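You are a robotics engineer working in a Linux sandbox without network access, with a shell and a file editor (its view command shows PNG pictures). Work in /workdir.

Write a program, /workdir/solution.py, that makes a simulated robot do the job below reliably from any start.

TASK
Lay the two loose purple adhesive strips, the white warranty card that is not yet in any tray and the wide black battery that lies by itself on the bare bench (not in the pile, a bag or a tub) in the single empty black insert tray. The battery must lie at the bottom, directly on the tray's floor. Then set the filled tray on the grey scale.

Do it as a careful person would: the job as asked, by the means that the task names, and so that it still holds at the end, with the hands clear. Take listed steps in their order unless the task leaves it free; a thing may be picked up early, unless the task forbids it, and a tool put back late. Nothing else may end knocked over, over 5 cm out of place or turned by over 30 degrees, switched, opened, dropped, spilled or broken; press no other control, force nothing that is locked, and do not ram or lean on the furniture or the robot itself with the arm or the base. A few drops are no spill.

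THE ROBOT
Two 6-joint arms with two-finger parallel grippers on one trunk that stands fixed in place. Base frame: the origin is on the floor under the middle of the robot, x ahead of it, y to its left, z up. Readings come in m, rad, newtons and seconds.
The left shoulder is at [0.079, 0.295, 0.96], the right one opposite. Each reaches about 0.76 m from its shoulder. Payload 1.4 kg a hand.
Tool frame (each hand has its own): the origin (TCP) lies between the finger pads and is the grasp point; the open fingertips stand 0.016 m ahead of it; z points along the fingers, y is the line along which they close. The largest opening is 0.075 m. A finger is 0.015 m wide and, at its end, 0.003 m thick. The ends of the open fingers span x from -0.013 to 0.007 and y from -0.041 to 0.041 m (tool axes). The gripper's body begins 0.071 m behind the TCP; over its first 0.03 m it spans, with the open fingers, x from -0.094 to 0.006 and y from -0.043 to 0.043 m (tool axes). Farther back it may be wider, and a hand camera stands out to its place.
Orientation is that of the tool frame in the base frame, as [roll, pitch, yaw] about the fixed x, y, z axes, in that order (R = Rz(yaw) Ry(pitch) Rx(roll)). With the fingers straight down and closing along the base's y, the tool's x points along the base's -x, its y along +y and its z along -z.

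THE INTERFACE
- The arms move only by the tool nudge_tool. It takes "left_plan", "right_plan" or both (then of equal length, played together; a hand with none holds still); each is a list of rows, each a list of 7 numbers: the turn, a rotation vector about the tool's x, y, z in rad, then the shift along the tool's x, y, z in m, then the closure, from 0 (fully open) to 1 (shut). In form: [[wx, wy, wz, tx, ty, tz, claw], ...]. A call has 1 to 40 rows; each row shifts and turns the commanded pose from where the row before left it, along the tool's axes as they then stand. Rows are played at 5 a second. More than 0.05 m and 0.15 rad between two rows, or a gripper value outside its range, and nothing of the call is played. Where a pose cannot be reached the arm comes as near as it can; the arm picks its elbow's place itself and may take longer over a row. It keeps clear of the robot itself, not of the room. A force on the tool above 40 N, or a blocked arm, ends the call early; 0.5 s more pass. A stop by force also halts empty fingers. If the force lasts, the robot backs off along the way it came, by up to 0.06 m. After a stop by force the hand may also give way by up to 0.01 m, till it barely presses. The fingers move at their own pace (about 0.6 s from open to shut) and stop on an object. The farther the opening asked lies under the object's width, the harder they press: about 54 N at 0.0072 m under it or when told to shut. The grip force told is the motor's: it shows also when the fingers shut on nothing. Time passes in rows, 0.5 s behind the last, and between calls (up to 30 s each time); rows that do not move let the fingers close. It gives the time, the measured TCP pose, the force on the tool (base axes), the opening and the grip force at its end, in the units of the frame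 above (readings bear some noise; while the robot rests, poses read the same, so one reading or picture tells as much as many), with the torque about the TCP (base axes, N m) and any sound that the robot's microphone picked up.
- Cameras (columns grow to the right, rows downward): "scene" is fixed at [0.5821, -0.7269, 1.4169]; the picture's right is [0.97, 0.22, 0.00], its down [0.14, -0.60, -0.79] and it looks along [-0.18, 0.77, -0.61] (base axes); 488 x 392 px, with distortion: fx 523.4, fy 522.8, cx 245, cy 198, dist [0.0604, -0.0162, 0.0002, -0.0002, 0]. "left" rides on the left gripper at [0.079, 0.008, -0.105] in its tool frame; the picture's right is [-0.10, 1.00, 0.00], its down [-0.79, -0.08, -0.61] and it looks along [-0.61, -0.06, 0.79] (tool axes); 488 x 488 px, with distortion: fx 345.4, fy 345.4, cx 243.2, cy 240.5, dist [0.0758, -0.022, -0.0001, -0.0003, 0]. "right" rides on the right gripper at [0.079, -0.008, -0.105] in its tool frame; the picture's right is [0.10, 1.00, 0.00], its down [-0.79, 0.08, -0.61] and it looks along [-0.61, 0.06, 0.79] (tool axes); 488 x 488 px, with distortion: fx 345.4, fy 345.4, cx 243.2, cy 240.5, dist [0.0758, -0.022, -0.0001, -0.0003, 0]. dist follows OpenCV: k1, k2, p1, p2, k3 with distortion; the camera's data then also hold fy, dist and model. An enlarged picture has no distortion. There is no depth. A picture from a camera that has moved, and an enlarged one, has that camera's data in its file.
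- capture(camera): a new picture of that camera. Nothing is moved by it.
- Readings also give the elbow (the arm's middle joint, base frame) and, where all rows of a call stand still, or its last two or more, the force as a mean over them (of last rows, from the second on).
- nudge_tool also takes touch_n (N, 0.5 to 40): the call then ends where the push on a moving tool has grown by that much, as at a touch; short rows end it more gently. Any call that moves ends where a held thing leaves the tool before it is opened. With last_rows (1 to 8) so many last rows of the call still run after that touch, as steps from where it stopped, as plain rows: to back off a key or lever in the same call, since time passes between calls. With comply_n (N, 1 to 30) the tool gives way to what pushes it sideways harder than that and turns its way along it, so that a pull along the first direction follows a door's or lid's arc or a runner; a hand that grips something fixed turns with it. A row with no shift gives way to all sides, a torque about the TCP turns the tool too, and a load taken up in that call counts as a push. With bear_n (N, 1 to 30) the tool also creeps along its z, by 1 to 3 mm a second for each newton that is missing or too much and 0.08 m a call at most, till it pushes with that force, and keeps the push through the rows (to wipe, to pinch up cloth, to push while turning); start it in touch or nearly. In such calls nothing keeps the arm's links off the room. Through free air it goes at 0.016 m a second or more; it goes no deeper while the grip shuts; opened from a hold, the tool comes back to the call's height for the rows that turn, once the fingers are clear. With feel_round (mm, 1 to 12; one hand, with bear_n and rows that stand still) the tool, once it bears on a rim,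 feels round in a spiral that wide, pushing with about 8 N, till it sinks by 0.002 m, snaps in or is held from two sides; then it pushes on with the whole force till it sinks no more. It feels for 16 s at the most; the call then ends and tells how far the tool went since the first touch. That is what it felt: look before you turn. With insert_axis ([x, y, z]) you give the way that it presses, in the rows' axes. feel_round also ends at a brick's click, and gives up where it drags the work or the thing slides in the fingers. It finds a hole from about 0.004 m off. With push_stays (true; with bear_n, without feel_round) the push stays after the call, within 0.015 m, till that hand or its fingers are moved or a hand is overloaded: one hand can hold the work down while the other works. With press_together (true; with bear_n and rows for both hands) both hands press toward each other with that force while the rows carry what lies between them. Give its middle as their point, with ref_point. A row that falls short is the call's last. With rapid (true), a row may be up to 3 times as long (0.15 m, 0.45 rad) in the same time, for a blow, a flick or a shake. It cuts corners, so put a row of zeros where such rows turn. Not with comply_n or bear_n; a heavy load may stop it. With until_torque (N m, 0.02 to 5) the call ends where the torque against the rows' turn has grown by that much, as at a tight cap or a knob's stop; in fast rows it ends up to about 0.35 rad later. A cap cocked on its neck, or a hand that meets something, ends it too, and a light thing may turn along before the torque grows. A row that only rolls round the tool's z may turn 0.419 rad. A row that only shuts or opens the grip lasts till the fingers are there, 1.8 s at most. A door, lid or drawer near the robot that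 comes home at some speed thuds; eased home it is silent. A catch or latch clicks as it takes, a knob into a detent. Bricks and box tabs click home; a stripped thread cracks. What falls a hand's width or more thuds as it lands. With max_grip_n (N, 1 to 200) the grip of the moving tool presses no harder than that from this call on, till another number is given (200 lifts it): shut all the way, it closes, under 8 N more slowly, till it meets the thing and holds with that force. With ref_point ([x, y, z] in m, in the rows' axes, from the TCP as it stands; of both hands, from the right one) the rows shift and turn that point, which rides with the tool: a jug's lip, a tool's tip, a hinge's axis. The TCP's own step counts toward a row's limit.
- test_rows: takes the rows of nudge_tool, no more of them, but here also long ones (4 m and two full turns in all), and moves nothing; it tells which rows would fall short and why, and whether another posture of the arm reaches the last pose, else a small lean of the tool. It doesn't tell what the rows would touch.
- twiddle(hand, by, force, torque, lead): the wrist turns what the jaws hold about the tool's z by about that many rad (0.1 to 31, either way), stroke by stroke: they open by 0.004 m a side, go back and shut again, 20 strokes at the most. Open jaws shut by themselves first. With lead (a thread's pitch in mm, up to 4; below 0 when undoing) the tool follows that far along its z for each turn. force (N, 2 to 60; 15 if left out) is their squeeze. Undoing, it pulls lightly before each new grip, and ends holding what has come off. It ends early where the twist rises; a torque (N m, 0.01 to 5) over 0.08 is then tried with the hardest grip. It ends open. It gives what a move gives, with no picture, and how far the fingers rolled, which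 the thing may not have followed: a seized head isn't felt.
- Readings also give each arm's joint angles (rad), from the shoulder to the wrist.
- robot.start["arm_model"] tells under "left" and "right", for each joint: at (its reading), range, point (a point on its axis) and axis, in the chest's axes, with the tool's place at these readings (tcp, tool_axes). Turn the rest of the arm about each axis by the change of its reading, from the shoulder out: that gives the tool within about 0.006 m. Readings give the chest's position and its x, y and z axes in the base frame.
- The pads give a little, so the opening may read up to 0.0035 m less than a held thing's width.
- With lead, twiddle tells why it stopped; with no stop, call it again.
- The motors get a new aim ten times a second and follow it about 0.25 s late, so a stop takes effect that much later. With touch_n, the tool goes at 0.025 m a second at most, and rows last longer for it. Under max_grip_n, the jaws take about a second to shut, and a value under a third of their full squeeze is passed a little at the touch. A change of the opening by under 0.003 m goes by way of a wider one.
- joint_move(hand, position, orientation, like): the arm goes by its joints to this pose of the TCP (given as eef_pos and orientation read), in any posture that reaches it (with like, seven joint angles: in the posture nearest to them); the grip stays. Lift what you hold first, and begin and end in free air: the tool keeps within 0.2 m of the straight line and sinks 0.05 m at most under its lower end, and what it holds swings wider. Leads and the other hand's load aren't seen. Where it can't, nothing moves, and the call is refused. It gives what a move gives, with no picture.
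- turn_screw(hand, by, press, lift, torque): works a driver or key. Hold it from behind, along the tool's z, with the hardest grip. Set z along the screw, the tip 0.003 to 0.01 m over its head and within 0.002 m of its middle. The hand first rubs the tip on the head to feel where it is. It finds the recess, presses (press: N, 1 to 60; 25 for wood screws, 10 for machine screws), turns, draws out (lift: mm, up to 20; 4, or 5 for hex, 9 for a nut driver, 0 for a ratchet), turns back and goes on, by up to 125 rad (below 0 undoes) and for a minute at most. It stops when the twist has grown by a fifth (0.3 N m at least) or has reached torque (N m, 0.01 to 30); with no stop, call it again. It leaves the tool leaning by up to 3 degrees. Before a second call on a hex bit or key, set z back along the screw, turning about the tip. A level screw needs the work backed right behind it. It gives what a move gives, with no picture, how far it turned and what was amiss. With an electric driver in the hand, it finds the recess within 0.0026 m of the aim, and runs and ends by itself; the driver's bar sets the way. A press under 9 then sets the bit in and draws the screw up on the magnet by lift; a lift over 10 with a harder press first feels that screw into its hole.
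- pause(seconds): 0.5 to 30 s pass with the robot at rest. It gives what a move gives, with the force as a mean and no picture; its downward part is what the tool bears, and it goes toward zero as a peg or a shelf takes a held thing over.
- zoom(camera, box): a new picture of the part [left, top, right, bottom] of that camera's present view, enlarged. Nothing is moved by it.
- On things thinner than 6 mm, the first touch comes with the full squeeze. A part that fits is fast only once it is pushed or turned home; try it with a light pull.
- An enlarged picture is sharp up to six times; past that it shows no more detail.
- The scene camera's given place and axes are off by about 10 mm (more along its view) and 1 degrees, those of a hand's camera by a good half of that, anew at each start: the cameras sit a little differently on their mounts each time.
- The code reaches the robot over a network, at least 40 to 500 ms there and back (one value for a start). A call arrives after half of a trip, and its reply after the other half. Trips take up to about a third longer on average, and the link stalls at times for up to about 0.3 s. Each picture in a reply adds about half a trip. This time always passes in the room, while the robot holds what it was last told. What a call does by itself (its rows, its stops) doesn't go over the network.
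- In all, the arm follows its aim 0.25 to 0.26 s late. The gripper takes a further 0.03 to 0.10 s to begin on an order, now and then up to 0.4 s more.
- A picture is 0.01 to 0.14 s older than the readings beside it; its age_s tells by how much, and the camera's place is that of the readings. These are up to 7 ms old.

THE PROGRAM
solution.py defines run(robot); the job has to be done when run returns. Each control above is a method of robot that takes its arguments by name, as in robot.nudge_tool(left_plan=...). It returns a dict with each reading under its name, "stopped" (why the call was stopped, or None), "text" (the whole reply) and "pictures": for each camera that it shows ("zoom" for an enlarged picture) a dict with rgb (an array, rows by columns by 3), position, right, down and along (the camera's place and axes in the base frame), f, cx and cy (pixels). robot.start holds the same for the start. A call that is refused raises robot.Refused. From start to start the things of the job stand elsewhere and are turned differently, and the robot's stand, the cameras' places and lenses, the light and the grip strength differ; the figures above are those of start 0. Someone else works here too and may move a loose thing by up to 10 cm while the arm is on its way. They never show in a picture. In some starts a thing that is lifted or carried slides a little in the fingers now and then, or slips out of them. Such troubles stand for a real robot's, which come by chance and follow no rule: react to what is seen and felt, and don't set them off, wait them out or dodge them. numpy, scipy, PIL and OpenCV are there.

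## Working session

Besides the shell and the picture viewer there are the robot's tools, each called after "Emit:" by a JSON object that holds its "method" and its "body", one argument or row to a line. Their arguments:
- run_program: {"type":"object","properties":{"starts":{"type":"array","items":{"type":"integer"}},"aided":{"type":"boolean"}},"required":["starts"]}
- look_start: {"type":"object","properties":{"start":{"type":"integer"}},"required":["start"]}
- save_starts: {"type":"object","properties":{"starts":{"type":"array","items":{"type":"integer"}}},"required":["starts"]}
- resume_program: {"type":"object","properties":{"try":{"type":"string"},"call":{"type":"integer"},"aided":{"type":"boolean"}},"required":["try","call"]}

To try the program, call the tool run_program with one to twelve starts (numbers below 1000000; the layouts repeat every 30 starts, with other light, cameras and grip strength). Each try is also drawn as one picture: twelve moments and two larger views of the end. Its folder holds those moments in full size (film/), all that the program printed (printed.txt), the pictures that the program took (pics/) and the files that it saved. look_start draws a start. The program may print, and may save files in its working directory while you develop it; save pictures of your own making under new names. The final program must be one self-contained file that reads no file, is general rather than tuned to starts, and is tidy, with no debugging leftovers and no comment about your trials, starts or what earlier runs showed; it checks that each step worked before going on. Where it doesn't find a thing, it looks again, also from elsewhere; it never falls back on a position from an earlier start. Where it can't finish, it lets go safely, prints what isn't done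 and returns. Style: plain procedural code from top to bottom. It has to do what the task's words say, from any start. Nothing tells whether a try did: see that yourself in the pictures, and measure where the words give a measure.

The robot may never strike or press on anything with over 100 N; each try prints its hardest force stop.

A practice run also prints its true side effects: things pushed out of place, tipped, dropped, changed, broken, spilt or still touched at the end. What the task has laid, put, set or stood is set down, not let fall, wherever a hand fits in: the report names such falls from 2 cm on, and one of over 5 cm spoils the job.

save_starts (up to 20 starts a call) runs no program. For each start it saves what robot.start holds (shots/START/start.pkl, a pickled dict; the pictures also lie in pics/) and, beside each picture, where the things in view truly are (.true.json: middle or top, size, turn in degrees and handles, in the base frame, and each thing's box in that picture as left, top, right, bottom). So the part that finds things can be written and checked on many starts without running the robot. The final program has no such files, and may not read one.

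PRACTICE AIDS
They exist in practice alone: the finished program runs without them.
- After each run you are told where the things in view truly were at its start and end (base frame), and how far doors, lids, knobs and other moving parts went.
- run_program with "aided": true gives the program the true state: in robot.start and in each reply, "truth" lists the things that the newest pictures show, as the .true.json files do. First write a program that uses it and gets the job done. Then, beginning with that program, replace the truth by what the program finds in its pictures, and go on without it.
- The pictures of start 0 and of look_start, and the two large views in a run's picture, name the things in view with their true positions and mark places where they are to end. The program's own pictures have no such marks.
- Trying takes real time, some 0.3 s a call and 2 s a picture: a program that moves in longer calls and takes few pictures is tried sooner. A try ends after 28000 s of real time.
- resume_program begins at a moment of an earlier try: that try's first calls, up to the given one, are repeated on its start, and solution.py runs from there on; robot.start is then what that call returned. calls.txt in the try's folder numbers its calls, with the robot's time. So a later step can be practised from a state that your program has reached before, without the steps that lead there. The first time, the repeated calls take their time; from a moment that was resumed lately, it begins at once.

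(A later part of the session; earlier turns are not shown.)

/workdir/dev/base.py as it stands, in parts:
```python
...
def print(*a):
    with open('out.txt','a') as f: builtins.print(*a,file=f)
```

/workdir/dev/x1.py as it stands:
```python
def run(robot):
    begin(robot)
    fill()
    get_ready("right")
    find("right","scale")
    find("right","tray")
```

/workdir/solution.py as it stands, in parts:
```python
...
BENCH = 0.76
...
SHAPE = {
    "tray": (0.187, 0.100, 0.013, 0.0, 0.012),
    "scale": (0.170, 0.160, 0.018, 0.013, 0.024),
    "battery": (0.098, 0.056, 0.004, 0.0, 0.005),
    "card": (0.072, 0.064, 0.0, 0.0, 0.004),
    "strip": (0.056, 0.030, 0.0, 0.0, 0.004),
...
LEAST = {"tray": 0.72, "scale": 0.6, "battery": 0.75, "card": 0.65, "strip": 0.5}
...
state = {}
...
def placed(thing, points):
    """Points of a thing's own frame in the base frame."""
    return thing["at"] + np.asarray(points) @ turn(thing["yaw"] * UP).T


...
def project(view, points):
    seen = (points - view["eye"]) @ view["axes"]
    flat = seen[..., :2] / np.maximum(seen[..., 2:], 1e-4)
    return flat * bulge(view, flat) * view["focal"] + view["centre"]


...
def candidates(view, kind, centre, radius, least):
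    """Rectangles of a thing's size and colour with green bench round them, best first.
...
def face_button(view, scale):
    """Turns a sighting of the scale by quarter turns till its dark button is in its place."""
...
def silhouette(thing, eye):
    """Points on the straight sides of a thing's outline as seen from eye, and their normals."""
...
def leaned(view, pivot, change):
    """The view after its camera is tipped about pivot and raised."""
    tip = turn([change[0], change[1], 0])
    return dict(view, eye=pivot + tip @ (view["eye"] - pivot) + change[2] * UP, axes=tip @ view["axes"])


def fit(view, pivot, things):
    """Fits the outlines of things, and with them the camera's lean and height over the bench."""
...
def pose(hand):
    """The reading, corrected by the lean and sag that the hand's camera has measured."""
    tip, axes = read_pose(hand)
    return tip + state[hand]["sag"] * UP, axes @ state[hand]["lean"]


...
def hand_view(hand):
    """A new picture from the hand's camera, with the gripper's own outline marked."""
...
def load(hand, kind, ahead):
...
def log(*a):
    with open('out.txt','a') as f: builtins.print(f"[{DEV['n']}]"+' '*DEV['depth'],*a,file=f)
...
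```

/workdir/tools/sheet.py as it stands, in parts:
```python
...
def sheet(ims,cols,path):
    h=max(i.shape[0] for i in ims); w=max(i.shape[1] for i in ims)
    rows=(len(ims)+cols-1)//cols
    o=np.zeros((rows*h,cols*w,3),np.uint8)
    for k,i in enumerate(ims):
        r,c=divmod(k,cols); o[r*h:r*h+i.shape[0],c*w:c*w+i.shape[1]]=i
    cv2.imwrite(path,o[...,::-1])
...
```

```bash
cd /workdir; awk '/> lay/{p=1} p' runs/015_start7/out.txt | cut -c1-200 | head -24; echo; awk '/> lay/{p=1} p' runs/015_start5/out.txt | grep -v "<strip.*<strip" | cut -c1-220 | grep -E "lay|tray|TRUTH|scale|mount" | head -50
```

```text
[34]  > lay (left 0.209 0)
[36]   < holds (left battery) = True tip=[0.303,0.135,0.029] Fz=-1.0 w=0.0551
[36]   < look (left) = (view ()) lean=[-0.2 -1.3  0. ] sag=1.8 h=29
[36]   > find (left tray)
[39]    < look (left) = (view (<tray 0.318,0.116 y131 s1.00 m0.92 v0.5>)) lean=[-0.7  0.5  0. ] sag=2.4 h=156
[39]   < find  = (view <tray 0.318,0.116 y131 s1.00 m0.92 v0.5>) 
[41]   < holds (left battery) = True tip=[0.295,0.146,0.032] Fz=0.6 w=0.0551
[41]   < look (left) = (view ()) lean=[-0.7  0.5  0. ] sag=2.4 h=32
[41]   > find (left tray)
[45]    < look (left) = (view (<tray 0.319,0.116 y131 s1.00 m0.92 v0.5>)) lean=[-0.6  0.2  0. ] sag=2.4 h=154
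[45]   < find  = (view <tray 0.319,0.116 y131 s1.00 m0.92 v0.5>) 
[48]   < holds (left battery) = True tip=[0.292,0.146,0.029] Fz=1.7 w=0.0551
[48]   < look (left) = (view ()) lean=[-0.6  0.2  0. ] sag=2.4 h=29
[48]   > find (left tray)
[52]    < look (left) = (view (<tray 0.318,0.117 y131 s1.01 m0.91 v0.5>)) lean=[-0.6  0.4  0. ] sag=1.8 h=155
[52]   < find  = (view <tray 0.318,0.117 y131 s1.01 m0.91 v0.5>) 
[52] Traceback (most recent call last):
  File "solution.py", line 859, in run
    try: _run(Spy(robot))
         ~~~~^^^^^^^^^^^^
  File "solution.py", line 799, in run
    fill()
    ~~~~^^
  File "solution.py", line 793, in fill

[30]  > lay (left 0.419 0)
[33]   < look (left) = (view (<tray 0.368,0.074 y131 s0.97 m0.97 v0.7>)) lean=[ 2.4 -1.9 -2. ] sag=0.6 h=31
[35]   < look (left) = (view (<tray 0.368,0.075 y131 s1.00 m1.00 v0.3> <card 0.497,0.148 y135 s0.92 m1.00 v0.2>)) lean=[ 2.1 -1.2 -1.8] sag=0.1 h=32
[44]  < lay  = True 
        TRUTH batt[0.355, 0.081, 0.764] y-45 t0 stri[0.534, 0.11, 0.76] top0.76 stri[0.569, 0.081, 0.76] top0.76 card[0.488, 0.163, 0.76] top0.76 tray[0.361, 0.078, 0.767] y-45 t0
[45]  < look (left None) = (view (<tray 0.370,0.077 y131 s1.00 m0.95 v0.6> <card 0.498,0.150 y135 s0.94 m1.00 v0.3>)) lean=[ 2.2 -0.9 -1.8] sag=0.0 h=44
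        TRUTH batt[0.355, 0.081, 0.764] y-45 t0 stri[0.534, 0.11, 0.76] top0.76 stri[0.569, 0.081, 0.76] top0.76 card[0.488, 0.163, 0.76] top0.76 tray[0.361, 0.078, 0.767] y-45 t0
        TRUTH batt[0.355, 0.081, 0.764] y-45 t0 stri[0.534, 0.11, 0.76] top0.76 stri[0.569, 0.081, 0.76] top0.76 card[0.488, 0.161, 0.802] top0.809 tray[0.361, 0.078, 0.767] y-45 t0
[72]  > lay (left 0.140 0)
[75]   < look (left) = (view (<tray 0.366,0.073 y130 s1.00 m0.93 v0.7>)) lean=[ 0.7 -1.4 -1.7] sag=0.5 h=32
[77]   < look (left) = (view (<tray 0.370,0.073 y130 s0.99 m1.00 v0.3>)) lean=[ 0.7 -0.7 -1.7] sag=0.1 h=32
[85]  < lay  = True 
        TRUTH batt[0.362, 0.088, 0.764] y-44 t0 stri[0.534, 0.11, 0.76] top0.76 stri[0.569, 0.081, 0.76] top0.76 card[0.359, 0.077, 0.766] top0.766 tray[0.361, 0.078, 0.767] y-45 t0
[86]  < look (left None) = (view (<tray 0.370,0.075 y131 s1.01 m0.91 v0.5>)) lean=[ 0.8 -1.2 -1.7] sag=0.0 h=44
        TRUTH batt[0.362, 0.088, 0.764] y-44 t0 stri[0.534, 0.11, 0.76] top0.76 stri[0.569, 0.081, 0.76] top0.76 card[0.359, 0.077, 0.766] top0.766 tray[0.361, 0.078, 0.767] y-45 t0
        TRUTH batt[0.362, 0.088, 0.764] y-44 t0 stri[0.534, 0.11, 0.76] top0.76 stri[0.57, 0.081, 0.799] top0.806 card[0.359, 0.077, 0.766] top0.766 tray[0.361, 0.078, 0.767] y-45 t0
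[107]  > lay (left 0.419 -0.017)
[110]   < look (left) = (view (<tray 0.366,0.072 y131 s1.01 m0.96 v0.7>)) lean=[ 2.7 -2.  -2.4] sag=0.6 h=30
[112]   < look (left) = (view (<tray 0.367,0.075 y131 s1.00 m1.00 v0.3>)) lean=[ 2.7 -1.2 -2.3] sag=0.3 h=34
[119]  < lay  = True 
        TRUTH batt[0.362, 0.088, 0.764] y-44 t0 stri[0.534, 0.11, 0.76] top0.76 stri[0.348, 0.091, 0.767] top0.767 card[0.36, 0.081, 0.766] top0.766 tray[0.361, 0.078, 0.767] y-45 t0
[120]  < look (left None) = (view (<tray 0.367,0.077 y131 s0.98 m0.96 v0.6>)) lean=[ 1.9 -1.2 -2. ] sag=0.1 h=43
        TRUTH batt[0.362, 0.088, 0.764] y-44 t0 stri[0.534, 0.11, 0.76] top0.76 stri[0.348, 0.091, 0.767] top0.767 card[0.36, 0.081, 0.766] top0.766 tray[0.361, 0.078, 0.767] y-45 t0
        TRUTH batt[0.362, 0.088, 0.764] y-44 t0 stri[0.533, 0.113, 0.801] top0.812 stri[0.348, 0.091, 0.767] top0.767 card[0.36, 0.081, 0.766] top0.766 tray[0.361, 0.078, 0.767] y-45 t0
[139]  > lay (left 0.349 0.017)
[142]   < look (left) = (view (<tray 0.366,0.072 y130 s1.00 m0.97 v0.7>)) lean=[ 2.2 -1.8 -2. ] sag=0.5 h=29
[144]   < look (left) = (view (<tray 0.370,0.075 y131 s0.99 m1.00 v0.3>)) lean=[ 2.2 -1.2 -2. ] sag=0.3 h=32
[151]  < lay  = True 
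        TRUTH batt[0.362, 0.088, 0.764] y-44 t0 stri[0.37, 0.067, 0.767] top0.767 stri[0.351, 0.095, 0.767] top0.767 card[0.365, 0.088, 0.766] top0.766 tray[0.361, 0.078, 0.767] y-45 t0
[152]  < look (left None) = (view (<tray 0.371,0.076 y131 s1.00 m0.96 v0.6>)) lean=[ 1.9 -1.1 -1.9] sag=-0.0 h=44
        TRUTH batt[0.362, 0.088, 0.764] y-44 t0 stri[0.37, 0.067, 0.767] top0.767 stri[0.351, 0.095, 0.767] top0.767 card[0.365, 0.088, 0.766] top0.766 tray[0.361, 0.078, 0.767] y-45 t0
[159] < learn_mount (right (view view)) = None None
[163] < learn_mount (right (view view view view)) = None ([0.071,-0.003,-0.118] R)
[163] > find (right scale)
[165]  < look (right) = (view (<scale 0.623,-0.257 y-0 s0.95 m1.00 v0.9>)) lean=[ 0.7  0.4 -0.1] sag=1.9 h=160
[165] < find  = (view <scale 0.623,-0.257 y-0 s0.95 m1.00 v0.9>) 
[165] > find (right tray)
[167]  < look (right) = (view (<tray 0.360,0.083 y134 s1.01 m1.00 v1.0>)) lean=[ 1.2  1.4 -0.2] sag=0.1 h=144
[167] < find  = (view <tray 0.360,0.083 y134 s1.01 m1.00 v1.0>) 
[167] END cpu 17 batt[0.362, 0.088, 0.764] y-44 t0 stri[0.37, 0.067, 0.767] top0.767 stri[0.351, 0.095, 0.767] top0.767 card[0.365, 0.088, 0.766] top0.766 tray[0.361, 0.078, 0.767] y-45 t0
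```

```bash
cd /workdir && grep -E "holds|press_ev|touch_down|STOP|MISS" runs/015_start5/out.txt | cut -c1-150; cat > tools/relook.py <<'EOF'
import pickle,sys
exec(open('/workdir/solution.py').read().split('# ================= development')[0])
sys.path.insert(0,'/workdir/tools'); from sheet import sheet
np.set_printoptions(precision=3,suppress=True,linewidth=200)
class Fake:
    def capture(self,camera): return {'pictures':{camera:self.pic}}
def restore(run,n):
    L=pickle.load(open(f'/workdir/runs/{run}/log.pkl','rb')); l=[x for x in L if x['n']==n][0]
    rb=Fake(); rb.pic=dict(l['pic'],rgb=cv2.imdecode(l['pic']['rgb'],1)); h=l['cam']
    state.update(robot=rb,reply=l['state'],seen=list(l['seen'])); state[h]=dict(l['hand']); return h,l
if __name__=='__main__':
    ims=[]
    for n in sys.argv[2:]:
        h,l=restore(sys.argv[1],int(n)); v=hand_view(h); tip,_=pose(h)
        im=(v['rgb']*(0.6+0.7*v['free'][...,None])).clip(0,255).astype(np.uint8)
        for kind in SHAPE:
            for c in candidates(v,kind,tip,0.08+tip[2]-BENCH+SHAPE[kind][0]/2,LEAST[kind]-0.2):
                if kind=='scale': c=face_button(v,c)
                ch,(f,)=fit(v,tip,[c]); print(n,kind,c['at'][:2],round(np.degrees(c['yaw'])),round(c['score'],2),'fit',np.degrees(ch[:2]),round(ch[2]*1000,1),round(f['match'],2),round(f['shown'],2),f.get('button',''))
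                if c['score']>LEAST[kind]:
                    for p in project(leaned(v,tip,ch),placed(f,silhouette(f,v['eye'])[0])): cv2.circle(im,tuple(int(x) for x in p.clip(-99,999)),1,(255,0,0),-1)
        ims.append(im)
    sheet(ims,min(3,len(ims)),'/workdir/view/m.png')
EOF
python3 tools/relook.py 015_start7 36 41
```

```text
[25]   < press_evenly (left 6 -0.856) = None tip=[0.494,-0.063,0.003] Fz=5.5 w=0.0748
[30]   < holds (left battery) = True tip=[0.494,-0.061,0.027] Fz=-1.8 w=0.0546
[33]   < holds (left battery) = True tip=[0.342,0.102,0.031] Fz=-1.4 w=0.0546
[35]   < holds (left battery) = True tip=[0.368,0.075,0.033] Fz=0.2 w=0.0546
[40]   < touch_down (left 4) = None tip=[0.368,0.075,0.004] Fz=4.9 w=0.0546
[41]   < holds (left battery) = True tip=[0.368,0.075,0.004] Fz=4.9 w=0.0546
[67]   < press_evenly (left 9 0.794) = None tip=[0.487,0.165,-0.000] Fz=8.6 w=0.0750
[72]   < holds (left card) = True tip=[0.487,0.165,0.030] Fz=-2.2 w=0.0527
[75]   < holds (left card) = True tip=[0.345,0.106,0.032] Fz=-0.4 w=0.0527
[77]   < holds (left card) = True tip=[0.365,0.074,0.033] Fz=-0.8 w=0.0527
[82]   < holds (left card) = True tip=[0.369,0.072,0.008] Fz=0.1 w=0.0527
[102]   < press_evenly (left 9 -0.794) = None tip=[0.578,0.079,0.000] Fz=7.7 w=0.0747
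[107]   < holds (left strip) = True tip=[0.579,0.080,0.030] Fz=-0.9 w=0.0430
[110]   < holds (left strip) = True tip=[0.343,0.106,0.030] Fz=-0.5 w=0.0430
[112]   < holds (left strip) = True tip=[0.355,0.084,0.034] Fz=0.8 w=0.0430
[116]   < holds (left strip) = True tip=[0.355,0.088,0.009] Fz=2.1 w=0.0430
[134]   < press_evenly (left 9 -0.965) = None tip=[0.541,0.107,0.001] Fz=9.6 w=0.0748
[139]   < holds (left strip) = True tip=[0.542,0.107,0.028] Fz=-1.2 w=0.0433
[142]   < holds (left strip) = True tip=[0.341,0.108,0.030] Fz=-0.2 w=0.0433
[144]   < holds (left strip) = True tip=[0.376,0.057,0.033] Fz=2.7 w=0.0433
[148]   < holds (left strip) = True tip=[0.381,0.063,0.009] Fz=3.2 w=0.0433
36 tray [0.369 0.057] 40 0.88 fit [-0.602 -0.497] 2.5 0.48 0.25 
36 tray [0.297 0.141] 128 0.68 fit [1.949 1.663] -1.0 0.44 0.48 
36 battery [0.281 0.123] 128 0.84 fit [1.797 0.221] 0.3 0.86 0.49 
36 battery [0.387 0.037] 40 0.82 fit [ 0.345 -0.519] 0.4 0.86 0.37 
36 battery [0.317 0.153] 132 0.75 fit [0.156 1.117] 0.1 0.88 0.45 
36 card [0.431 0.203] 140 0.51 fit [-0.138  0.102] -0.6 0.53 0.22 
41 tray [0.361 0.065] 40 0.89 fit [-0.651 -0.472] 2.5 0.56 0.25 
41 battery [0.279 0.124] 128 0.92 fit [-0.174 -0.022] -0.0 0.91 0.43 
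41 battery [0.315 0.154] 132 0.86 fit [0.017 1.045] 0.1 0.86 0.28 
41 battery [0.377 0.042] 40 0.81 fit [-0.282  0.042] 0.5 0.96 0.33 
41 card [0.437 0.188] 156 0.48 fit [-0.199  0.95 ] -3.9 0.76 0.31 
```

View /workdir/view/m.png

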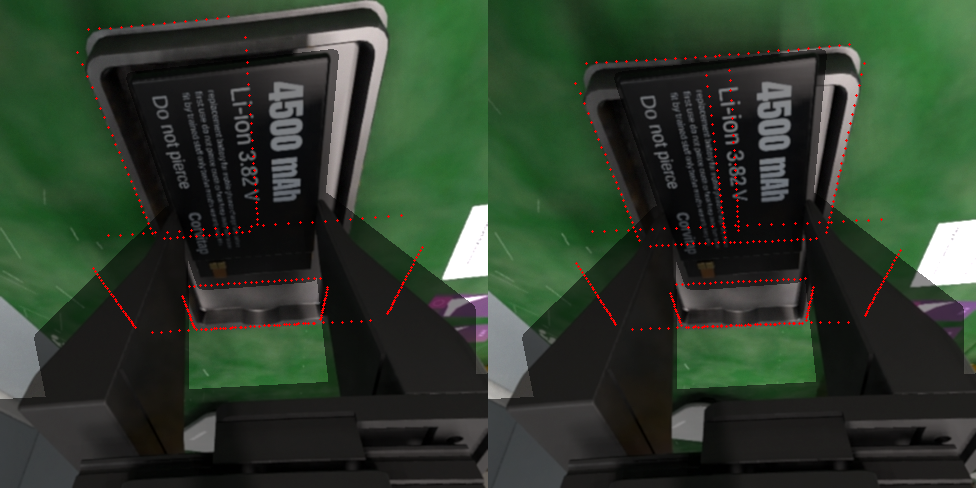

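```bash
cd /workdir && wc -l src/*.py dev/x1.py && cat src/a_head.py src/b_vision.py
```

```text
   83 src/a_head.py
  219 src/b_vision.py
  165 src/c_arm.py
  165 src/d_look.py
  164 src/e_fill.py
   59 src/z_dev.py
    6 dev/x1.py
  861 total
"""Fill the empty insert tray (battery, warranty card, two strips) and set it on the scale."""
import cv2
import numpy as np
from scipy.optimize import least_squares
from scipy.spatial.transform import Rotation

BENCH = 0.76
UP = np.array([0.0, 0.0, 1.0])

# Of each thing: length, width, height of its top, height of its lower edge, corner radius.
SHAPE = {
    "tray": (0.187, 0.100, 0.013, 0.0, 0.012),
    "scale": (0.170, 0.160, 0.018, 0.013, 0.024),
    "battery": (0.098, 0.056, 0.004, 0.0, 0.005),
    "card": (0.072, 0.064, 0.0, 0.0, 0.004),
    "strip": (0.056, 0.030, 0.0, 0.0, 0.004),
}
FLANGE = 0.002  # by which the tray's foot stands out beyond its walls
BUTTON = np.array([0.063, 0.0514, 0.018])  # the scale's tare button, in the scale's frame

# How well a patch of a picture must match a thing to count as one.
LEAST = {"tray": 0.72, "scale": 0.6, "battery": 0.75, "card": 0.65, "strip": 0.5}

# The point between the fingertips, in the tool frame. All poses below are of this point.
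TIP = np.array([0.003, 0.0, 0.016])
WIDE = 0.075

# The opening to which the fingers close on each thing, and its length along the fingers' way.
PINCH = {"battery": 0.045, "card": 0.053, "strip": 0.044}
HELD_LENGTH = {"battery": 0.098, "card": 0.072, "strip": 0.030}
RELEASE = {"battery": 0.064, "card": 0.069, "strip": 0.063}
CARRY = 0.030

state = {}


class Unfinished(Exception):
    """The job cannot be taken further."""


# ---------------------------------------------------------------- geometry

def turn(vector):
    return cv2.Rodrigues(np.asarray(vector, float))[0]


def turn_between(a, b):
    """The rotation vector, in the axes of a, that takes a to b."""
    return Rotation.from_matrix(a.T @ b).as_rotvec()


def along(angle):
    return np.array([np.cos(angle), np.sin(angle), 0.0])


def wrapped(angle, period=2 * np.pi):
    return (angle + period / 2) % period - period / 2


def at_height(point, height):
    return np.array([point[0], point[1], BENCH + height])


def attitude(heading, tilt):
    """Fingers down and closing level, leaning by tilt toward heading."""
    return turn(heading * UP) @ turn([0, -tilt, 0]) @ np.diag([-1.0, 1.0, -1.0])


def local(thing, points):
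    """Points in the frame of a thing, whose x runs along its length."""
    return (points - thing["at"]) @ turn(thing["yaw"] * UP)


def placed(thing, points):
    """Points of a thing's own frame in the base frame."""
    return thing["at"] + np.asarray(points) @ turn(thing["yaw"] * UP).T


def outside(thing, points):
    """How far points lie outside the outline of a thing, seen from above."""
    return (np.abs(local(thing, points)[..., :2]) - np.array(SHAPE[thing["kind"]][:2]) / 2).max(-1)


# ---------------------------------------------------------------- pictures

def greenness(rgb):
    return (rgb[..., 1] - np.maximum(rgb[..., 0], rgb[..., 2])) / (rgb[..., 1] + 20)


def ramp(value, low, high):
    return np.clip((value - low) / (high - low), 0, 1)


def view_of(picture):
    """A picture with its camera, and how much each pixel looks like the bench or a thing."""
    rgb = picture["rgb"].astype(np.float32)
    soft = cv2.GaussianBlur(rgb, (0, 0), 0.8)
    green = ramp(greenness(soft), 0.06, 0.17)
    level = np.median(soft[..., 1][green > 0.9]) if (green > 0.9).sum() > 500 else 85.0
    low, high = soft.min(-1), soft.max(-1)
    violet = (np.minimum(soft[..., 0], soft[..., 2]) - soft[..., 1]) / (soft[..., 1] + 20)
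    purple = ramp(violet, 0.04, 0.12)
    white = ramp(cv2.dilate(low, np.ones((3, 3))) / level, 1.2, 1.5) * ramp(low / (high + 1), 0.55, 0.7)
    vivid = (1 - green) * (1 - purple) * ramp(high - low, 60, 90)
    plain = (1 - green) * (1 - purple) - vivid
    return {
        "rgb": rgb,
        "eye": np.array(picture["position"], float),
        "axes": np.array([picture["right"], picture["down"], picture["along"]], float).T,
        "focal": np.array([picture["f"], picture.get("fy", picture["f"])]),
        "centre": np.array([picture["cx"], picture["cy"]]),
        "bend": picture.get("dist", (0, 0))[:2],
        "free": np.ones(green.shape, np.float32),
        "green": green,
        "purple": purple,
        "vivid": vivid,
        "tray": 1 - green - vivid,
        "battery": plain * (1 - 0.2 * white),
        "scale": plain * ramp(low / (high + 1), 0.55, 0.7) * ramp(high / level, 0.7, 1.0),
        "card": white * (1 - purple),
        "strip": np.maximum(purple, white * cv2.dilate(purple, np.ones((21, 21)))),
    }


def bulge(view, flat):
    square = np.minimum((flat ** 2).sum(-1, keepdims=True), 2.0)
    return 1 + view["bend"][0] * square + view["bend"][1] * square ** 2


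def project(view, points):
    seen = (points - view["eye"]) @ view["axes"]
    flat = seen[..., :2] / np.maximum(seen[..., 2:], 1e-4)
    return flat * bulge(view, flat) * view["focal"] + view["centre"]


def ray(view, pixel):
    flat = bent = (pixel - view["centre"]) / view["focal"]
    for _ in range(5):
        flat = bent / bulge(view, flat)
    return view["axes"] @ np.r_[flat, 1.0]


def sample(image, pixels):
    """The image at a 2-D array of pixel places; zero beyond its border."""
    pixels = np.clip(pixels, -9, 9999).astype(np.float32)
    return cv2.remap(image.astype(np.float32), pixels[..., 0], pixels[..., 1], cv2.INTER_LINEAR)


def hide(view, corners):
    """Marks the part of a view that a convex body covers."""
    pixels = project(view, corners).clip(-3000, 3000).astype(np.int32)
    hull = cv2.convexHull(pixels)
    cv2.fillConvexPoly(view["free"], hull, 0)
    cv2.polylines(view["free"], [hull], True, 0, 9)


def grid(centre, yaw, half_length, half_width, step):
    x, y = np.meshgrid(np.arange(-half_length, half_length + step / 2, step),
                       np.arange(-half_width, half_width + step / 2, step), indexing="ij")
    return centre + x[..., None] * along(yaw) + y[..., None] * along(yaw + np.pi / 2)


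def share(view, colour, points):
    """The share of the visible points that show a colour, and the share that is visible."""
    pixels = project(view, points)
    free = sample(view["free"], pixels)
    return (sample(view[colour], pixels) * free).sum() / (free.sum() + 1e-6), free.mean()


# ---------------------------------------------------------------- finding things

def candidates(view, kind, centre, radius, least):
    """Rectangles of a thing's size and colour with green bench round them, best first.
    Where the picture leaves the place open, the one at which it was last seen wins."""
    length, width, height, under, _ = SHAPE[kind]
    step = 0.002 if length < 0.1 else 0.003
    half = round((radius + length / 2 + 0.012) / step)
    points = grid(at_height(centre, (height + under) / 2), 0, half * step, half * step, step)
    pixels = project(view, points)
    reach = points - view["eye"]
    free = sample(view["free"], pixels) * (-reach[..., 2] > 0.4 * np.linalg.norm(reach, axis=-1))
    layers = np.dstack([sample(view[kind], pixels) * free, sample(view["green"], pixels) * free, free])

    def total(image, margin):
        size = [int((side + 2 * margin) / step / 2) * 2 + 1 for side in (width, length)]
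        return cv2.boxFilter(image, -1, size, normalize=False, borderType=cv2.BORDER_CONSTANT), size[0] * size[1]

    best = np.zeros(free.shape, np.float32)
    best_yaw = np.zeros(free.shape, np.float32)
    slack = 0.002 + length / 60
    for degrees in range(0, 180, 4):
        matrix = cv2.getRotationMatrix2D((half, half), -degrees, 1)
        turned = cv2.warpAffine(layers.astype(np.float32), matrix, free.shape)
        inner = total(turned, -slack / 2)[0]
        (near, near_area), (far, far_area) = total(turned, slack), total(turned, slack + 0.006)
        ring = far - near
        visible = ring[..., 2] / (far_area - near_area)
        score = inner[..., 0] / (inner[..., 2] + 3) * ring[..., 1] / (ring[..., 2] + 1)
        score *= ramp(visible, 0.2, 0.35) * (0.9 + 0.1 * visible)
        score = cv2.warpAffine(score, matrix, free.shape, flags=cv2.WARP_INVERSE_MAP | cv2.INTER_LINEAR)
        best_yaw[score > best] = np.radians(degrees)
        best = np.maximum(best, score)
    best[np.linalg.norm(points[..., :2] - centre[:2], axis=-1) > radius] = 0
    for known in [thing for thing in state["seen"] if thing["kind"] == kind][:2]:
        best *= 1 + 0.08 * ramp(np.linalg.norm(points[..., :2] - known["at"][:2], axis=-1), 0.03, 0)
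    found = []
    while best.max() > least and len(found) < 3:
        index = np.unravel_index(best.argmax(), best.shape)
        thing = {"kind": kind, "at": at_height(points[index], 0), "yaw": float(best_yaw[index]),
                 "score": float(best[index])}
        found.append(thing)
        best[outside(thing, points) < width / 4] = 0
    return found


def face_button(view, scale):
    """Turns a sighting of the scale by quarter turns till its dark button is in its place."""
    def darkness(thing):
        pixels = project(view, grid(placed(thing, BUTTON), thing["yaw"], 0.012, 0.012, 0.001))
        light = sample(view["rgb"][..., 1], pixels)
        dark = (light < 0.65 * np.percentile(light, 85)) * (1 - sample(view["green"], pixels))
        return dark.mean() * (sample(view["free"], pixels).min() > 0.5)

    turns = sorted((dict(scale, yaw=scale["yaw"] + k * np.pi / 2) for k in range(4)), key=darkness)
    return dict(turns[-1], button=darkness(turns[-1]) > 0.12 + darkness(turns[-2]))


def silhouette(thing, eye):
    """Points on the straight sides of a thing's outline as seen from eye, and their normals."""
    length, width, height, under, corner = SHAPE[thing["kind"]]
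    inset = FLANGE if thing["kind"] == "tray" else 0
    eye = local(thing, eye)
    points, normals = [], []
    for side in range(4):
        normal, tangent = along(side * np.pi / 2), along((side + 1) * np.pi / 2)
        out, span = (width / 2, length / 2) if side % 2 else (length / 2, width / 2)
        upper = (out - inset - eye @ normal) / (eye[2] - height) > (out - eye @ normal) / (eye[2] - under)
        middle = normal * (out - inset) + height * UP if upper else normal * out + under * UP
        for offset in np.linspace(corner - span, span - corner, int(np.clip(span / 0.002, 8, 25))):
            points.append(middle + offset * tangent)
            normals.append(normal)
    return np.array(points), np.array(normals)


def edges(view, thing, model, reach):
    """Searches across a thing's outline for the place where its colour ends. Gives for each
    point whether that was found, whether it is in view, its pixel and the way across."""
    points, normals = model
    pixels = project(view, placed(thing, points))
    tangent = project(view, placed(thing, points + 1e-3 * np.cross(normals, UP))) - pixels
    across = tangent[:, ::-1] * [1, -1] / (np.linalg.norm(tangent, axis=1, keepdims=True) + 1e-9)
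    across *= np.sign(((project(view, placed(thing, points + 1e-3 * normals)) - pixels) * across).sum(1))[:, None]
    steps = np.arange(-reach - 4, reach + 4.1, 0.5)
    lines = pixels[:, None] + steps[:, None] * across[:, None]
    window = np.lib.stride_tricks.sliding_window_view
    alike = window(sample(view[thing["kind"]], lines), 17, axis=1)
    free = window(sample(view["free"], lines), 17, axis=1).min(-1) > 0.99
    fall = (alike[..., :7].mean(-1) - alike[..., 10:].mean(-1)) * free
    best = (fall - 0.3 * np.abs(steps[8:-8]) / reach).argmax(1)
    rows = np.arange(len(points))
    piece = window(sample(view["rgb"], lines), 17, axis=1)[rows, best]
    inner, change = piece[..., :3].mean(-1), piece[..., -3:].mean(-1) - piece[..., :3].mean(-1)
    mix = np.einsum("nck,nc->nk", piece - inner[..., None], change) / ((change ** 2).sum(1)[:, None] + 1e-6)
    offset = steps[best + 8] + 0.5 * (8.5 - mix.clip(0, 1).sum(1))
    return fall[rows, best] > 0.45, free[:, free.shape[1] // 2], pixels + offset[:, None] * across, across


def leaned(view, pivot, change):
    """The view after its camera is tipped about pivot and raised."""
    tip = turn([change[0], change[1], 0])
    return dict(view, eye=pivot + tip @ (view["eye"] - pivot) + change[2] * UP, axes=tip @ view["axes"])


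def fit(view, pivot, things):
    """Fits the outlines of things, and with them the camera's lean and height over the bench."""
    first = np.r_[0, 0, 0, np.ravel([[*thing["at"][:2], thing["yaw"]] for thing in things])]
    spread = np.r_[0.03, 0.03, 0.005, [0.01, 0.01, 0.2] * len(things)]
    models = [silhouette(thing, view["eye"]) for thing in things]

    def moved(x):
        return [dict(thing, at=at_height(own, 0), yaw=own[2]) for thing, own in zip(things, x[3:].reshape(-1, 3))]

    def gaps(x):
        camera = leaned(view, pivot, x)
        return [((project(camera, placed(thing, model[0])) - pixels) * across).sum(1) * found
                for thing, model, (found, _, pixels, across) in zip(moved(x), models, seen)]

    def misfit(x):
        soft = max(1.0, reach / 4)
        return np.r_[soft * np.arcsinh(np.concatenate(gaps(x)) / soft), (x - first) / spread]

    x = first
    for reach in (16, 9, 5, 3):
        seen = [edges(leaned(view, pivot, x), thing, model, reach) for thing, model in zip(moved(x), models)]
        x = least_squares(misfit, x, x_scale=spread, max_nfev=20).x
    fitted = moved(x)
    for thing, gap, (found, shown, _, _) in zip(fitted, gaps(x), seen):
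        thing["match"] = (found & shown & (np.abs(gap) < 1.5)).sum() / max(shown.sum(), 12)
        thing["shown"] = shown.mean()
    return x[:3], fitted
```

```bash
cd /workdir && cat src/c_arm.py src/d_look.py
```

```text
# ---------------------------------------------------------------- arms

def foot(hand):
    return np.array([0.06, 0.3 if hand == "left" else -0.3, 0.96])


def bearing(hand, point):
    offset = point - foot(hand)
    return np.arctan2(offset[1], offset[0])


def joints_for(hand, tip, axes):
    """The six joint angles for a pose, and how far they stay from their limits."""
    upper, fore, wrist = 0.264, 0.2522, 0.074
    reach = tip - axes @ (TIP + [0.0438, 0, 0.1664]) - foot(hand)
    yaw = np.arctan2(reach[1], reach[0])
    rest = turn(-yaw * UP) @ axes @ turn([0, -np.pi / 2, 0])
    pitch = np.arctan2(-rest[2, 0], rest[0, 0])
    side = np.arcsin(np.clip(rest[1, 0], -1, 1))
    roll = np.arctan2(-rest[1, 2], rest[1, 1])
    out = np.hypot(reach[0], reach[1]) - 0.02 - wrist * np.cos(pitch)
    down = -reach[2] - wrist * np.sin(pitch)
    elbow = np.arccos(np.clip((out ** 2 + down ** 2 - upper ** 2 - fore ** 2) / (2 * upper * fore), -1, 1))
    shoulder = np.arctan2(down, out) - np.arctan2(fore * np.sin(elbow), upper + fore * np.cos(elbow))
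    bend = pitch - shoulder - elbow
    margin = min(elbow - 0.3, 2.7 - elbow, 1.536 - abs(bend - 0.24), 1.4 - abs(side), 2.05 - abs(roll))
    return np.array([yaw, shoulder, elbow, bend, side, roll]), margin


def reachable(hand, spot, heading, tilt, top=0.04):
    """Whether the hand can work at spot and above it, with some room for corrections."""
    axes = attitude(heading, tilt)
    ahead = 0.008 * along(bearing(hand, spot))
    return all(joints_for(hand, spot + ahead + rise * UP, axes)[1] > 0.08 for rise in (-0.02, top))


def reading(hand, name):
    return np.array(state["reply"][f"{hand}_{name}"])


def read_pose(hand):
    axes = Rotation.from_euler("xyz", reading(hand, "orientation")).as_matrix()
    return reading(hand, "eef_pos") + axes @ TIP, axes


def pose(hand):
    """The reading, corrected by the lean and sag that the hand's camera has measured."""
    tip, axes = read_pose(hand)
    return tip + state[hand]["sag"] * UP, axes @ state[hand]["lean"]


def send(hand, rows, **options):
    state["reply"] = state["robot"].nudge_tool(**{hand + "_plan": np.array(rows).tolist()}, **options)
    return state["reply"]["stopped"]


def claw(opening):
    return float(np.clip(1 - opening / WIDE, 0, 1))


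def follow(hand, path, **options):
    """Moves by the steps of a path of poses. The steps add to the last command, so that
    a path from the measured pose also makes up for what the soft joints trail behind."""
    frames = [(tip - axes @ state[hand]["lean"].T @ TIP, axes @ state[hand]["lean"].T) for tip, axes in path]
    rows = [[*turn_between(a, b), *(a.T @ (q - p)), claw(state[hand]["opening"])]
            for (p, a), (q, b) in zip(frames, frames[1:] + frames[-1:])]
    rows.append(rows[-1])
    for first in range(0, len(rows), 40):
        stopped = send(hand, rows[first:first + 40], **options)
        if stopped:
            return stopped
    return None


def heading_of(hand, tip, axes):
    """The heading of a pose, counted from the arm's direction as the wrist turns."""
    ahead = bearing(hand, tip)
    return ahead + wrapped(np.arctan2(-axes[0, 1], axes[1, 1]) - ahead)


def straight(hand, start, end, step):
    (p, a), (q, b) = start, end
    swing = heading_of(hand, q, b) - heading_of(hand, p, a)
    rest = turn_between(turn(swing * UP) @ a, b)
    angle = abs(swing) + np.linalg.norm(rest)
    count = int(max(np.linalg.norm(q - p) / step, angle / min(0.12, 5 * step))) + 1
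    return [(p + s * (q - p), turn(s * swing * UP) @ a @ turn(s * rest)) for s in np.linspace(0, 1, count + 1)]


def go(hand, tip, axes, within=0.003, step=0.02):
    """Goes straight to a pose and corrects what is left. Tells whether it got there."""
    for _ in range(5):
        stopped = follow(hand, straight(hand, pose(hand), (tip, axes), step))
        now, held = pose(hand)
        miss = np.linalg.norm(now - tip) + 0.05 * np.linalg.norm(turn_between(held, axes))
        if miss < within or stopped and "held thing" not in stopped:
            break
    return miss < within + 0.004


def rise(hand, height, step=0.01):
    """Goes straight up to a height over the bench, if the fingertips are under it."""
    tip, axes = pose(hand)
    if tip[2] < BENCH + height - 0.004:
        go(hand, at_height(tip, height), axes, 0.008, step)


def grip(hand, opening, step=WIDE):
    """Brings the fingers to an opening, by steps of the given size."""
    state[hand]["opening"] = opening
    for _ in range(3):
        now = float(reading(hand, "opening"))
        widths = np.linspace(now, opening, int(abs(opening - now) / step) + 2)[1:]
        if not send(hand, [[0] * 6 + [claw(width)] for width in (*widths, opening)]):
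            break


def yielding(hand, force):
    """The shift and turn that the command needs for the soft joints to press down with force."""
    tip, axes = read_pose(hand)
    angles = joints_for(hand, tip, axes)[0]
    steps = [(tip + 1e-5 * d[:3], turn(1e-5 * d[3:]) @ axes) for d in np.eye(6)]
    jacobian = np.linalg.pinv(np.array([joints_for(hand, *p)[0] - angles for p in steps]).T / 1e-5, 1e-3)
    change = jacobian @ (-force * jacobian[2] / [130, 130, 130, 60, 20, 20])
    return change[:3], change[3:]


def bear(hand, force, roll=np.zeros(3)):
    """Adds to the force with which the fingertips press down, and may roll them as well."""
    shift, twist = yielding(hand, force)
    tip, axes = pose(hand)
    follow(hand, [(tip + s * shift, turn(s * (twist + roll)) @ axes) for s in np.linspace(0, 1, 4)])


def pressure(hand):
    return float(reading(hand, "contact_force")[2])


def press_evenly(hand, force, heading):
    """Presses the open fingertips on the bench and rolls till both bear alike."""
    step, last = np.radians(1.0), 0
    for _ in range(12):
        now = pressure(hand)
        uneven = along(heading) @ reading(hand, "moment") / now / 0.039 if now > 0.6 * force else 0
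        if now > force - 1.5 and abs(uneven) < 0.4:
            break
        if uneven * last < 0:
            step *= 0.6
        last = uneven or last
        bear(hand, np.clip(force - now, -3, 6), along(heading) * step * np.clip(uneven, -1, 1))


def touch_down(hand, force):
    """Lowers what the hand holds till it rests."""
    for _ in range(6):
        if pressure(hand) > force:
            return
        bear(hand, 3)


def ease_off(hand):
    if pressure(hand) > 2:
        bear(hand, -pressure(hand))


# ---------------------------------------------------------------- looking

def hand_view(hand):
    """A new picture from the hand's camera, with the gripper's own outline marked."""
    view = view_of(state["robot"].capture(camera=hand)["pictures"][hand])
    if state[hand]["mount"] is None:
        return view
    tip, axes = pose(hand)
    view["eye"], view["axes"] = tip + axes @ state[hand]["mount"][0], axes @ state[hand]["mount"][1]
    half = float(reading(hand, "opening")) / 2
    finger = np.array([[0.001, 0, 0], [0.001, 0.003, 0], [-0.008, 0, 0], [-0.008, 0.003, 0],
                       [-0.045, -0.004, -0.075], [0.003, 0, -0.07], [0.003, 0.026, -0.06], [-0.04, 0.03, -0.075]])
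    for side in (-1, 1):
        hide(view, tip + (finger + [0, half, 0]) * [1, side, 1] @ axes.T)
    body = [[x, y, z] for x in (-0.1, 0.003) for y in (-0.07, 0.07) for z in (-0.077, -0.11)]
    hide(view, tip + np.array(body) @ axes.T)
    if state[hand]["holding"] in PINCH:
        length = HELD_LENGTH[state[hand]["holding"]] / 2 + 0.004
        level = grid(tip, heading_of(hand, tip, axes), length, half, 0.002).reshape(-1, 3)
        hide(view, np.vstack([level, level + 0.016 * UP * (state[hand]["holding"] != "battery")]))
    return view


def fingertip(excess, pixel):
    """The point of the dark wedge near pixel, in an image of how green each pixel has been."""
    left, top = int(pixel[0]) - 50, int(pixel[1]) - 45
    patch = cv2.resize(excess[top:top + 110, left:left + 100], None, fx=4, fy=4)
    finger, bench = np.percentile(patch[-40:], 15), np.median(patch[:80])
    dark = cv2.morphologyEx((patch < finger + 0.42 * (bench - finger)).astype(np.uint8),
                            cv2.MORPH_OPEN, np.ones((5, 5)))
    count, labels = cv2.connectedComponents(dark)
    if bench - finger < 14 or count < 2:
        return None
    rows, columns = np.nonzero(labels == np.bincount(labels[-1], minlength=count)[1:].argmax() + 1)
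    point = rows.min()
    if not 20 < point < 380 or np.ptp(columns[rows < point + 16]) > 60 or np.ptp(columns[rows < point + 60]) > 120:
        return None
    return np.array([left + columns[rows < point + 12].mean() / 4 - 0.4, top + point / 4 - 0.5])


def learn_mount(hand, views):
    """Works out where the camera sits on the hand from where it sees the open fingertips."""
    tip, axes = read_pose(hand)
    view = views[-1]
    excess = np.max([cv2.GaussianBlur(v["rgb"][..., 1] - v["rgb"][..., ::2].max(-1), (0, 0), 0.9) for v in views], 0)
    nominal = np.array([[0, -0.039, 0], [0, 0.039, 0]])
    pixels = [fingertip(excess, pixel) for pixel in project(view, tip + nominal @ axes.T)]
    if pixels[0] is None or pixels[1] is None:
        return
    rays = np.array([ray(view, pixel) for pixel in pixels]) @ axes
    eye = axes.T @ (view["eye"] - tip)
    middle = rays.mean(0)
    x = least_squares(lambda x: (eye + rays * x[4:, None] - x[:3] - nominal @ turn(x[3] * middle).T).ravel(),
                      [0, 0, 0, 0, 0.14, 0.14]).x
    if np.linalg.norm(x[:3]) < 0.025 and abs(x[3]) < 0.06:
        back = turn(-x[3] * middle)
        state[hand]["mount"] = back @ (eye - x[:3]), back @ axes.T @ view["axes"]


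def same(a, b):
    return a["kind"] == b["kind"] and np.linalg.norm(a["at"] - b["at"]) < 0.025


def forget(thing):
    state["seen"] = [other for other in state["seen"] if not same(thing, other)]


def remember(thing):
    forget(thing)
    state["seen"].insert(0, thing)


def credible(thing):
    """A thing that is only partly in view counts only where it has been seen before."""
    if any(same(thing, other) for other in state["seen"]):
        return thing["match"] > 0.6
    return thing["match"] > 0.7 and thing["match"] * thing["shown"] > 0.55


def look(hand, view=None):
    """Finds the things that lie on the bench in the hand camera's view, and corrects the
    hand's lean and sag by them. Returns the corrected view and the things."""
    view = hand_view(hand) if view is None else view
    tip, axes = pose(hand)
    radius = 0.08 + tip[2] - BENCH
    found = [thing for kind in SHAPE
             for thing in candidates(view, kind, tip, radius + SHAPE[kind][0] / 2, LEAST[kind])]
    things = []
    for thing in sorted(found, key=lambda thing: -thing["score"]):
        if all(outside(other, thing["at"]) > 0 and outside(thing, other["at"]) > 0 for other in things):
            things.append(face_button(view, thing) if thing["kind"] == "scale" else thing)
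    while things:
        change, fitted = fit(view, tip, things)
        doubtful = [k for k, thing in enumerate(fitted) if not credible(thing)]
        if not doubtful:
            state[hand]["lean"] = read_pose(hand)[1].T @ turn([*change[:2], 0]) @ axes
            state[hand]["sag"] += change[2]
            for thing in fitted:
                remember(thing)
            return leaned(view, tip, change), fitted
        del things[min(doubtful, key=lambda k: fitted[k]["match"] * fitted[k]["shown"])]
    return view, []


def overlook(hand, place, swivel=0.0):
    """Holds the hand's camera high over a place on the bench."""
    rise(hand, 0.05, 0.02)
    ahead = bearing(hand, place)
    distance = np.linalg.norm((place - foot(hand))[:2])
    radius = np.clip(distance - 0.04, 0.27, 0.46)
    tip = at_height(foot(hand) + radius * along(ahead), 0.15)
    wanted = np.clip(np.arctan2(distance - radius + 0.076, 0.27) - 0.42, 0, 0.5)
    for tilt in np.arange(wanted, 0.7, 0.05):
        if joints_for(hand, tip, attitude(ahead + swivel, tilt))[1] > 0.1:
            break
    go(hand, tip, attitude(ahead + swivel, tilt), 0.025, 0.035)


def scene_sightings(picture, kind):
    return candidates(view_of(picture), kind, np.array([0.45, 0, 0]), 0.45, LEAST[kind])


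def places_to_look(hand, kind):
    """Where a thing has been seen, then where the scene camera shows one, then all round."""
    yield from [thing["at"] for thing in state["seen"] if thing["kind"] == kind][:3]
    for picture in (state["robot"].start["pictures"]["scene"], None):
        picture = picture or state["robot"].capture(camera="scene")["pictures"]["scene"]
        yield from [thing["at"] for thing in scene_sightings(picture, kind)]
    inward = -1 if hand == "left" else 1
    for radius, degrees in ((0.35, 35), (0.48, 25), (0.48, 45), (0.6, 30), (0.6, 5), (0.45, 5), (0.35, 60)):
        yield foot(hand) + radius * along(inward * np.radians(degrees))


def get_ready(hand):
    """Opens a hand and turns it over the bench till its camera has seen both fingertips."""
    grip(hand, WIDE)
    views = []
    for place in places_to_look(hand, "tray"):
        for swivel in (0.4, 0.0):
            overlook(hand, place, swivel)
            views.append(hand_view(hand))
        learn_mount(hand, views)
        if state[hand]["mount"] is not None:
            return
    raise Unfinished(f"the {hand} camera does not show the fingertips")


def find(hand, kind):
    """Looks from one place after another till a thing of this kind is seen well. A full hand
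    looks from either side, past what it holds."""
    for place in places_to_look(hand, kind):
        for side in (0.11, -0.11) if state[hand]["holding"] else (0, 0):
            overlook(hand, place + side * along(bearing(hand, place) + np.pi / 2))
            view, things = look(hand)
            thing = max((thing for thing in things if thing["kind"] == kind),
                        key=lambda thing: thing["shown"] * thing["score"], default=None)
            if thing and thing["shown"] > 0.5 and thing.get("button", True):
                return view, thing
            if thing:
                place = thing["at"]
            elif not side:
                break
    return None, None
```

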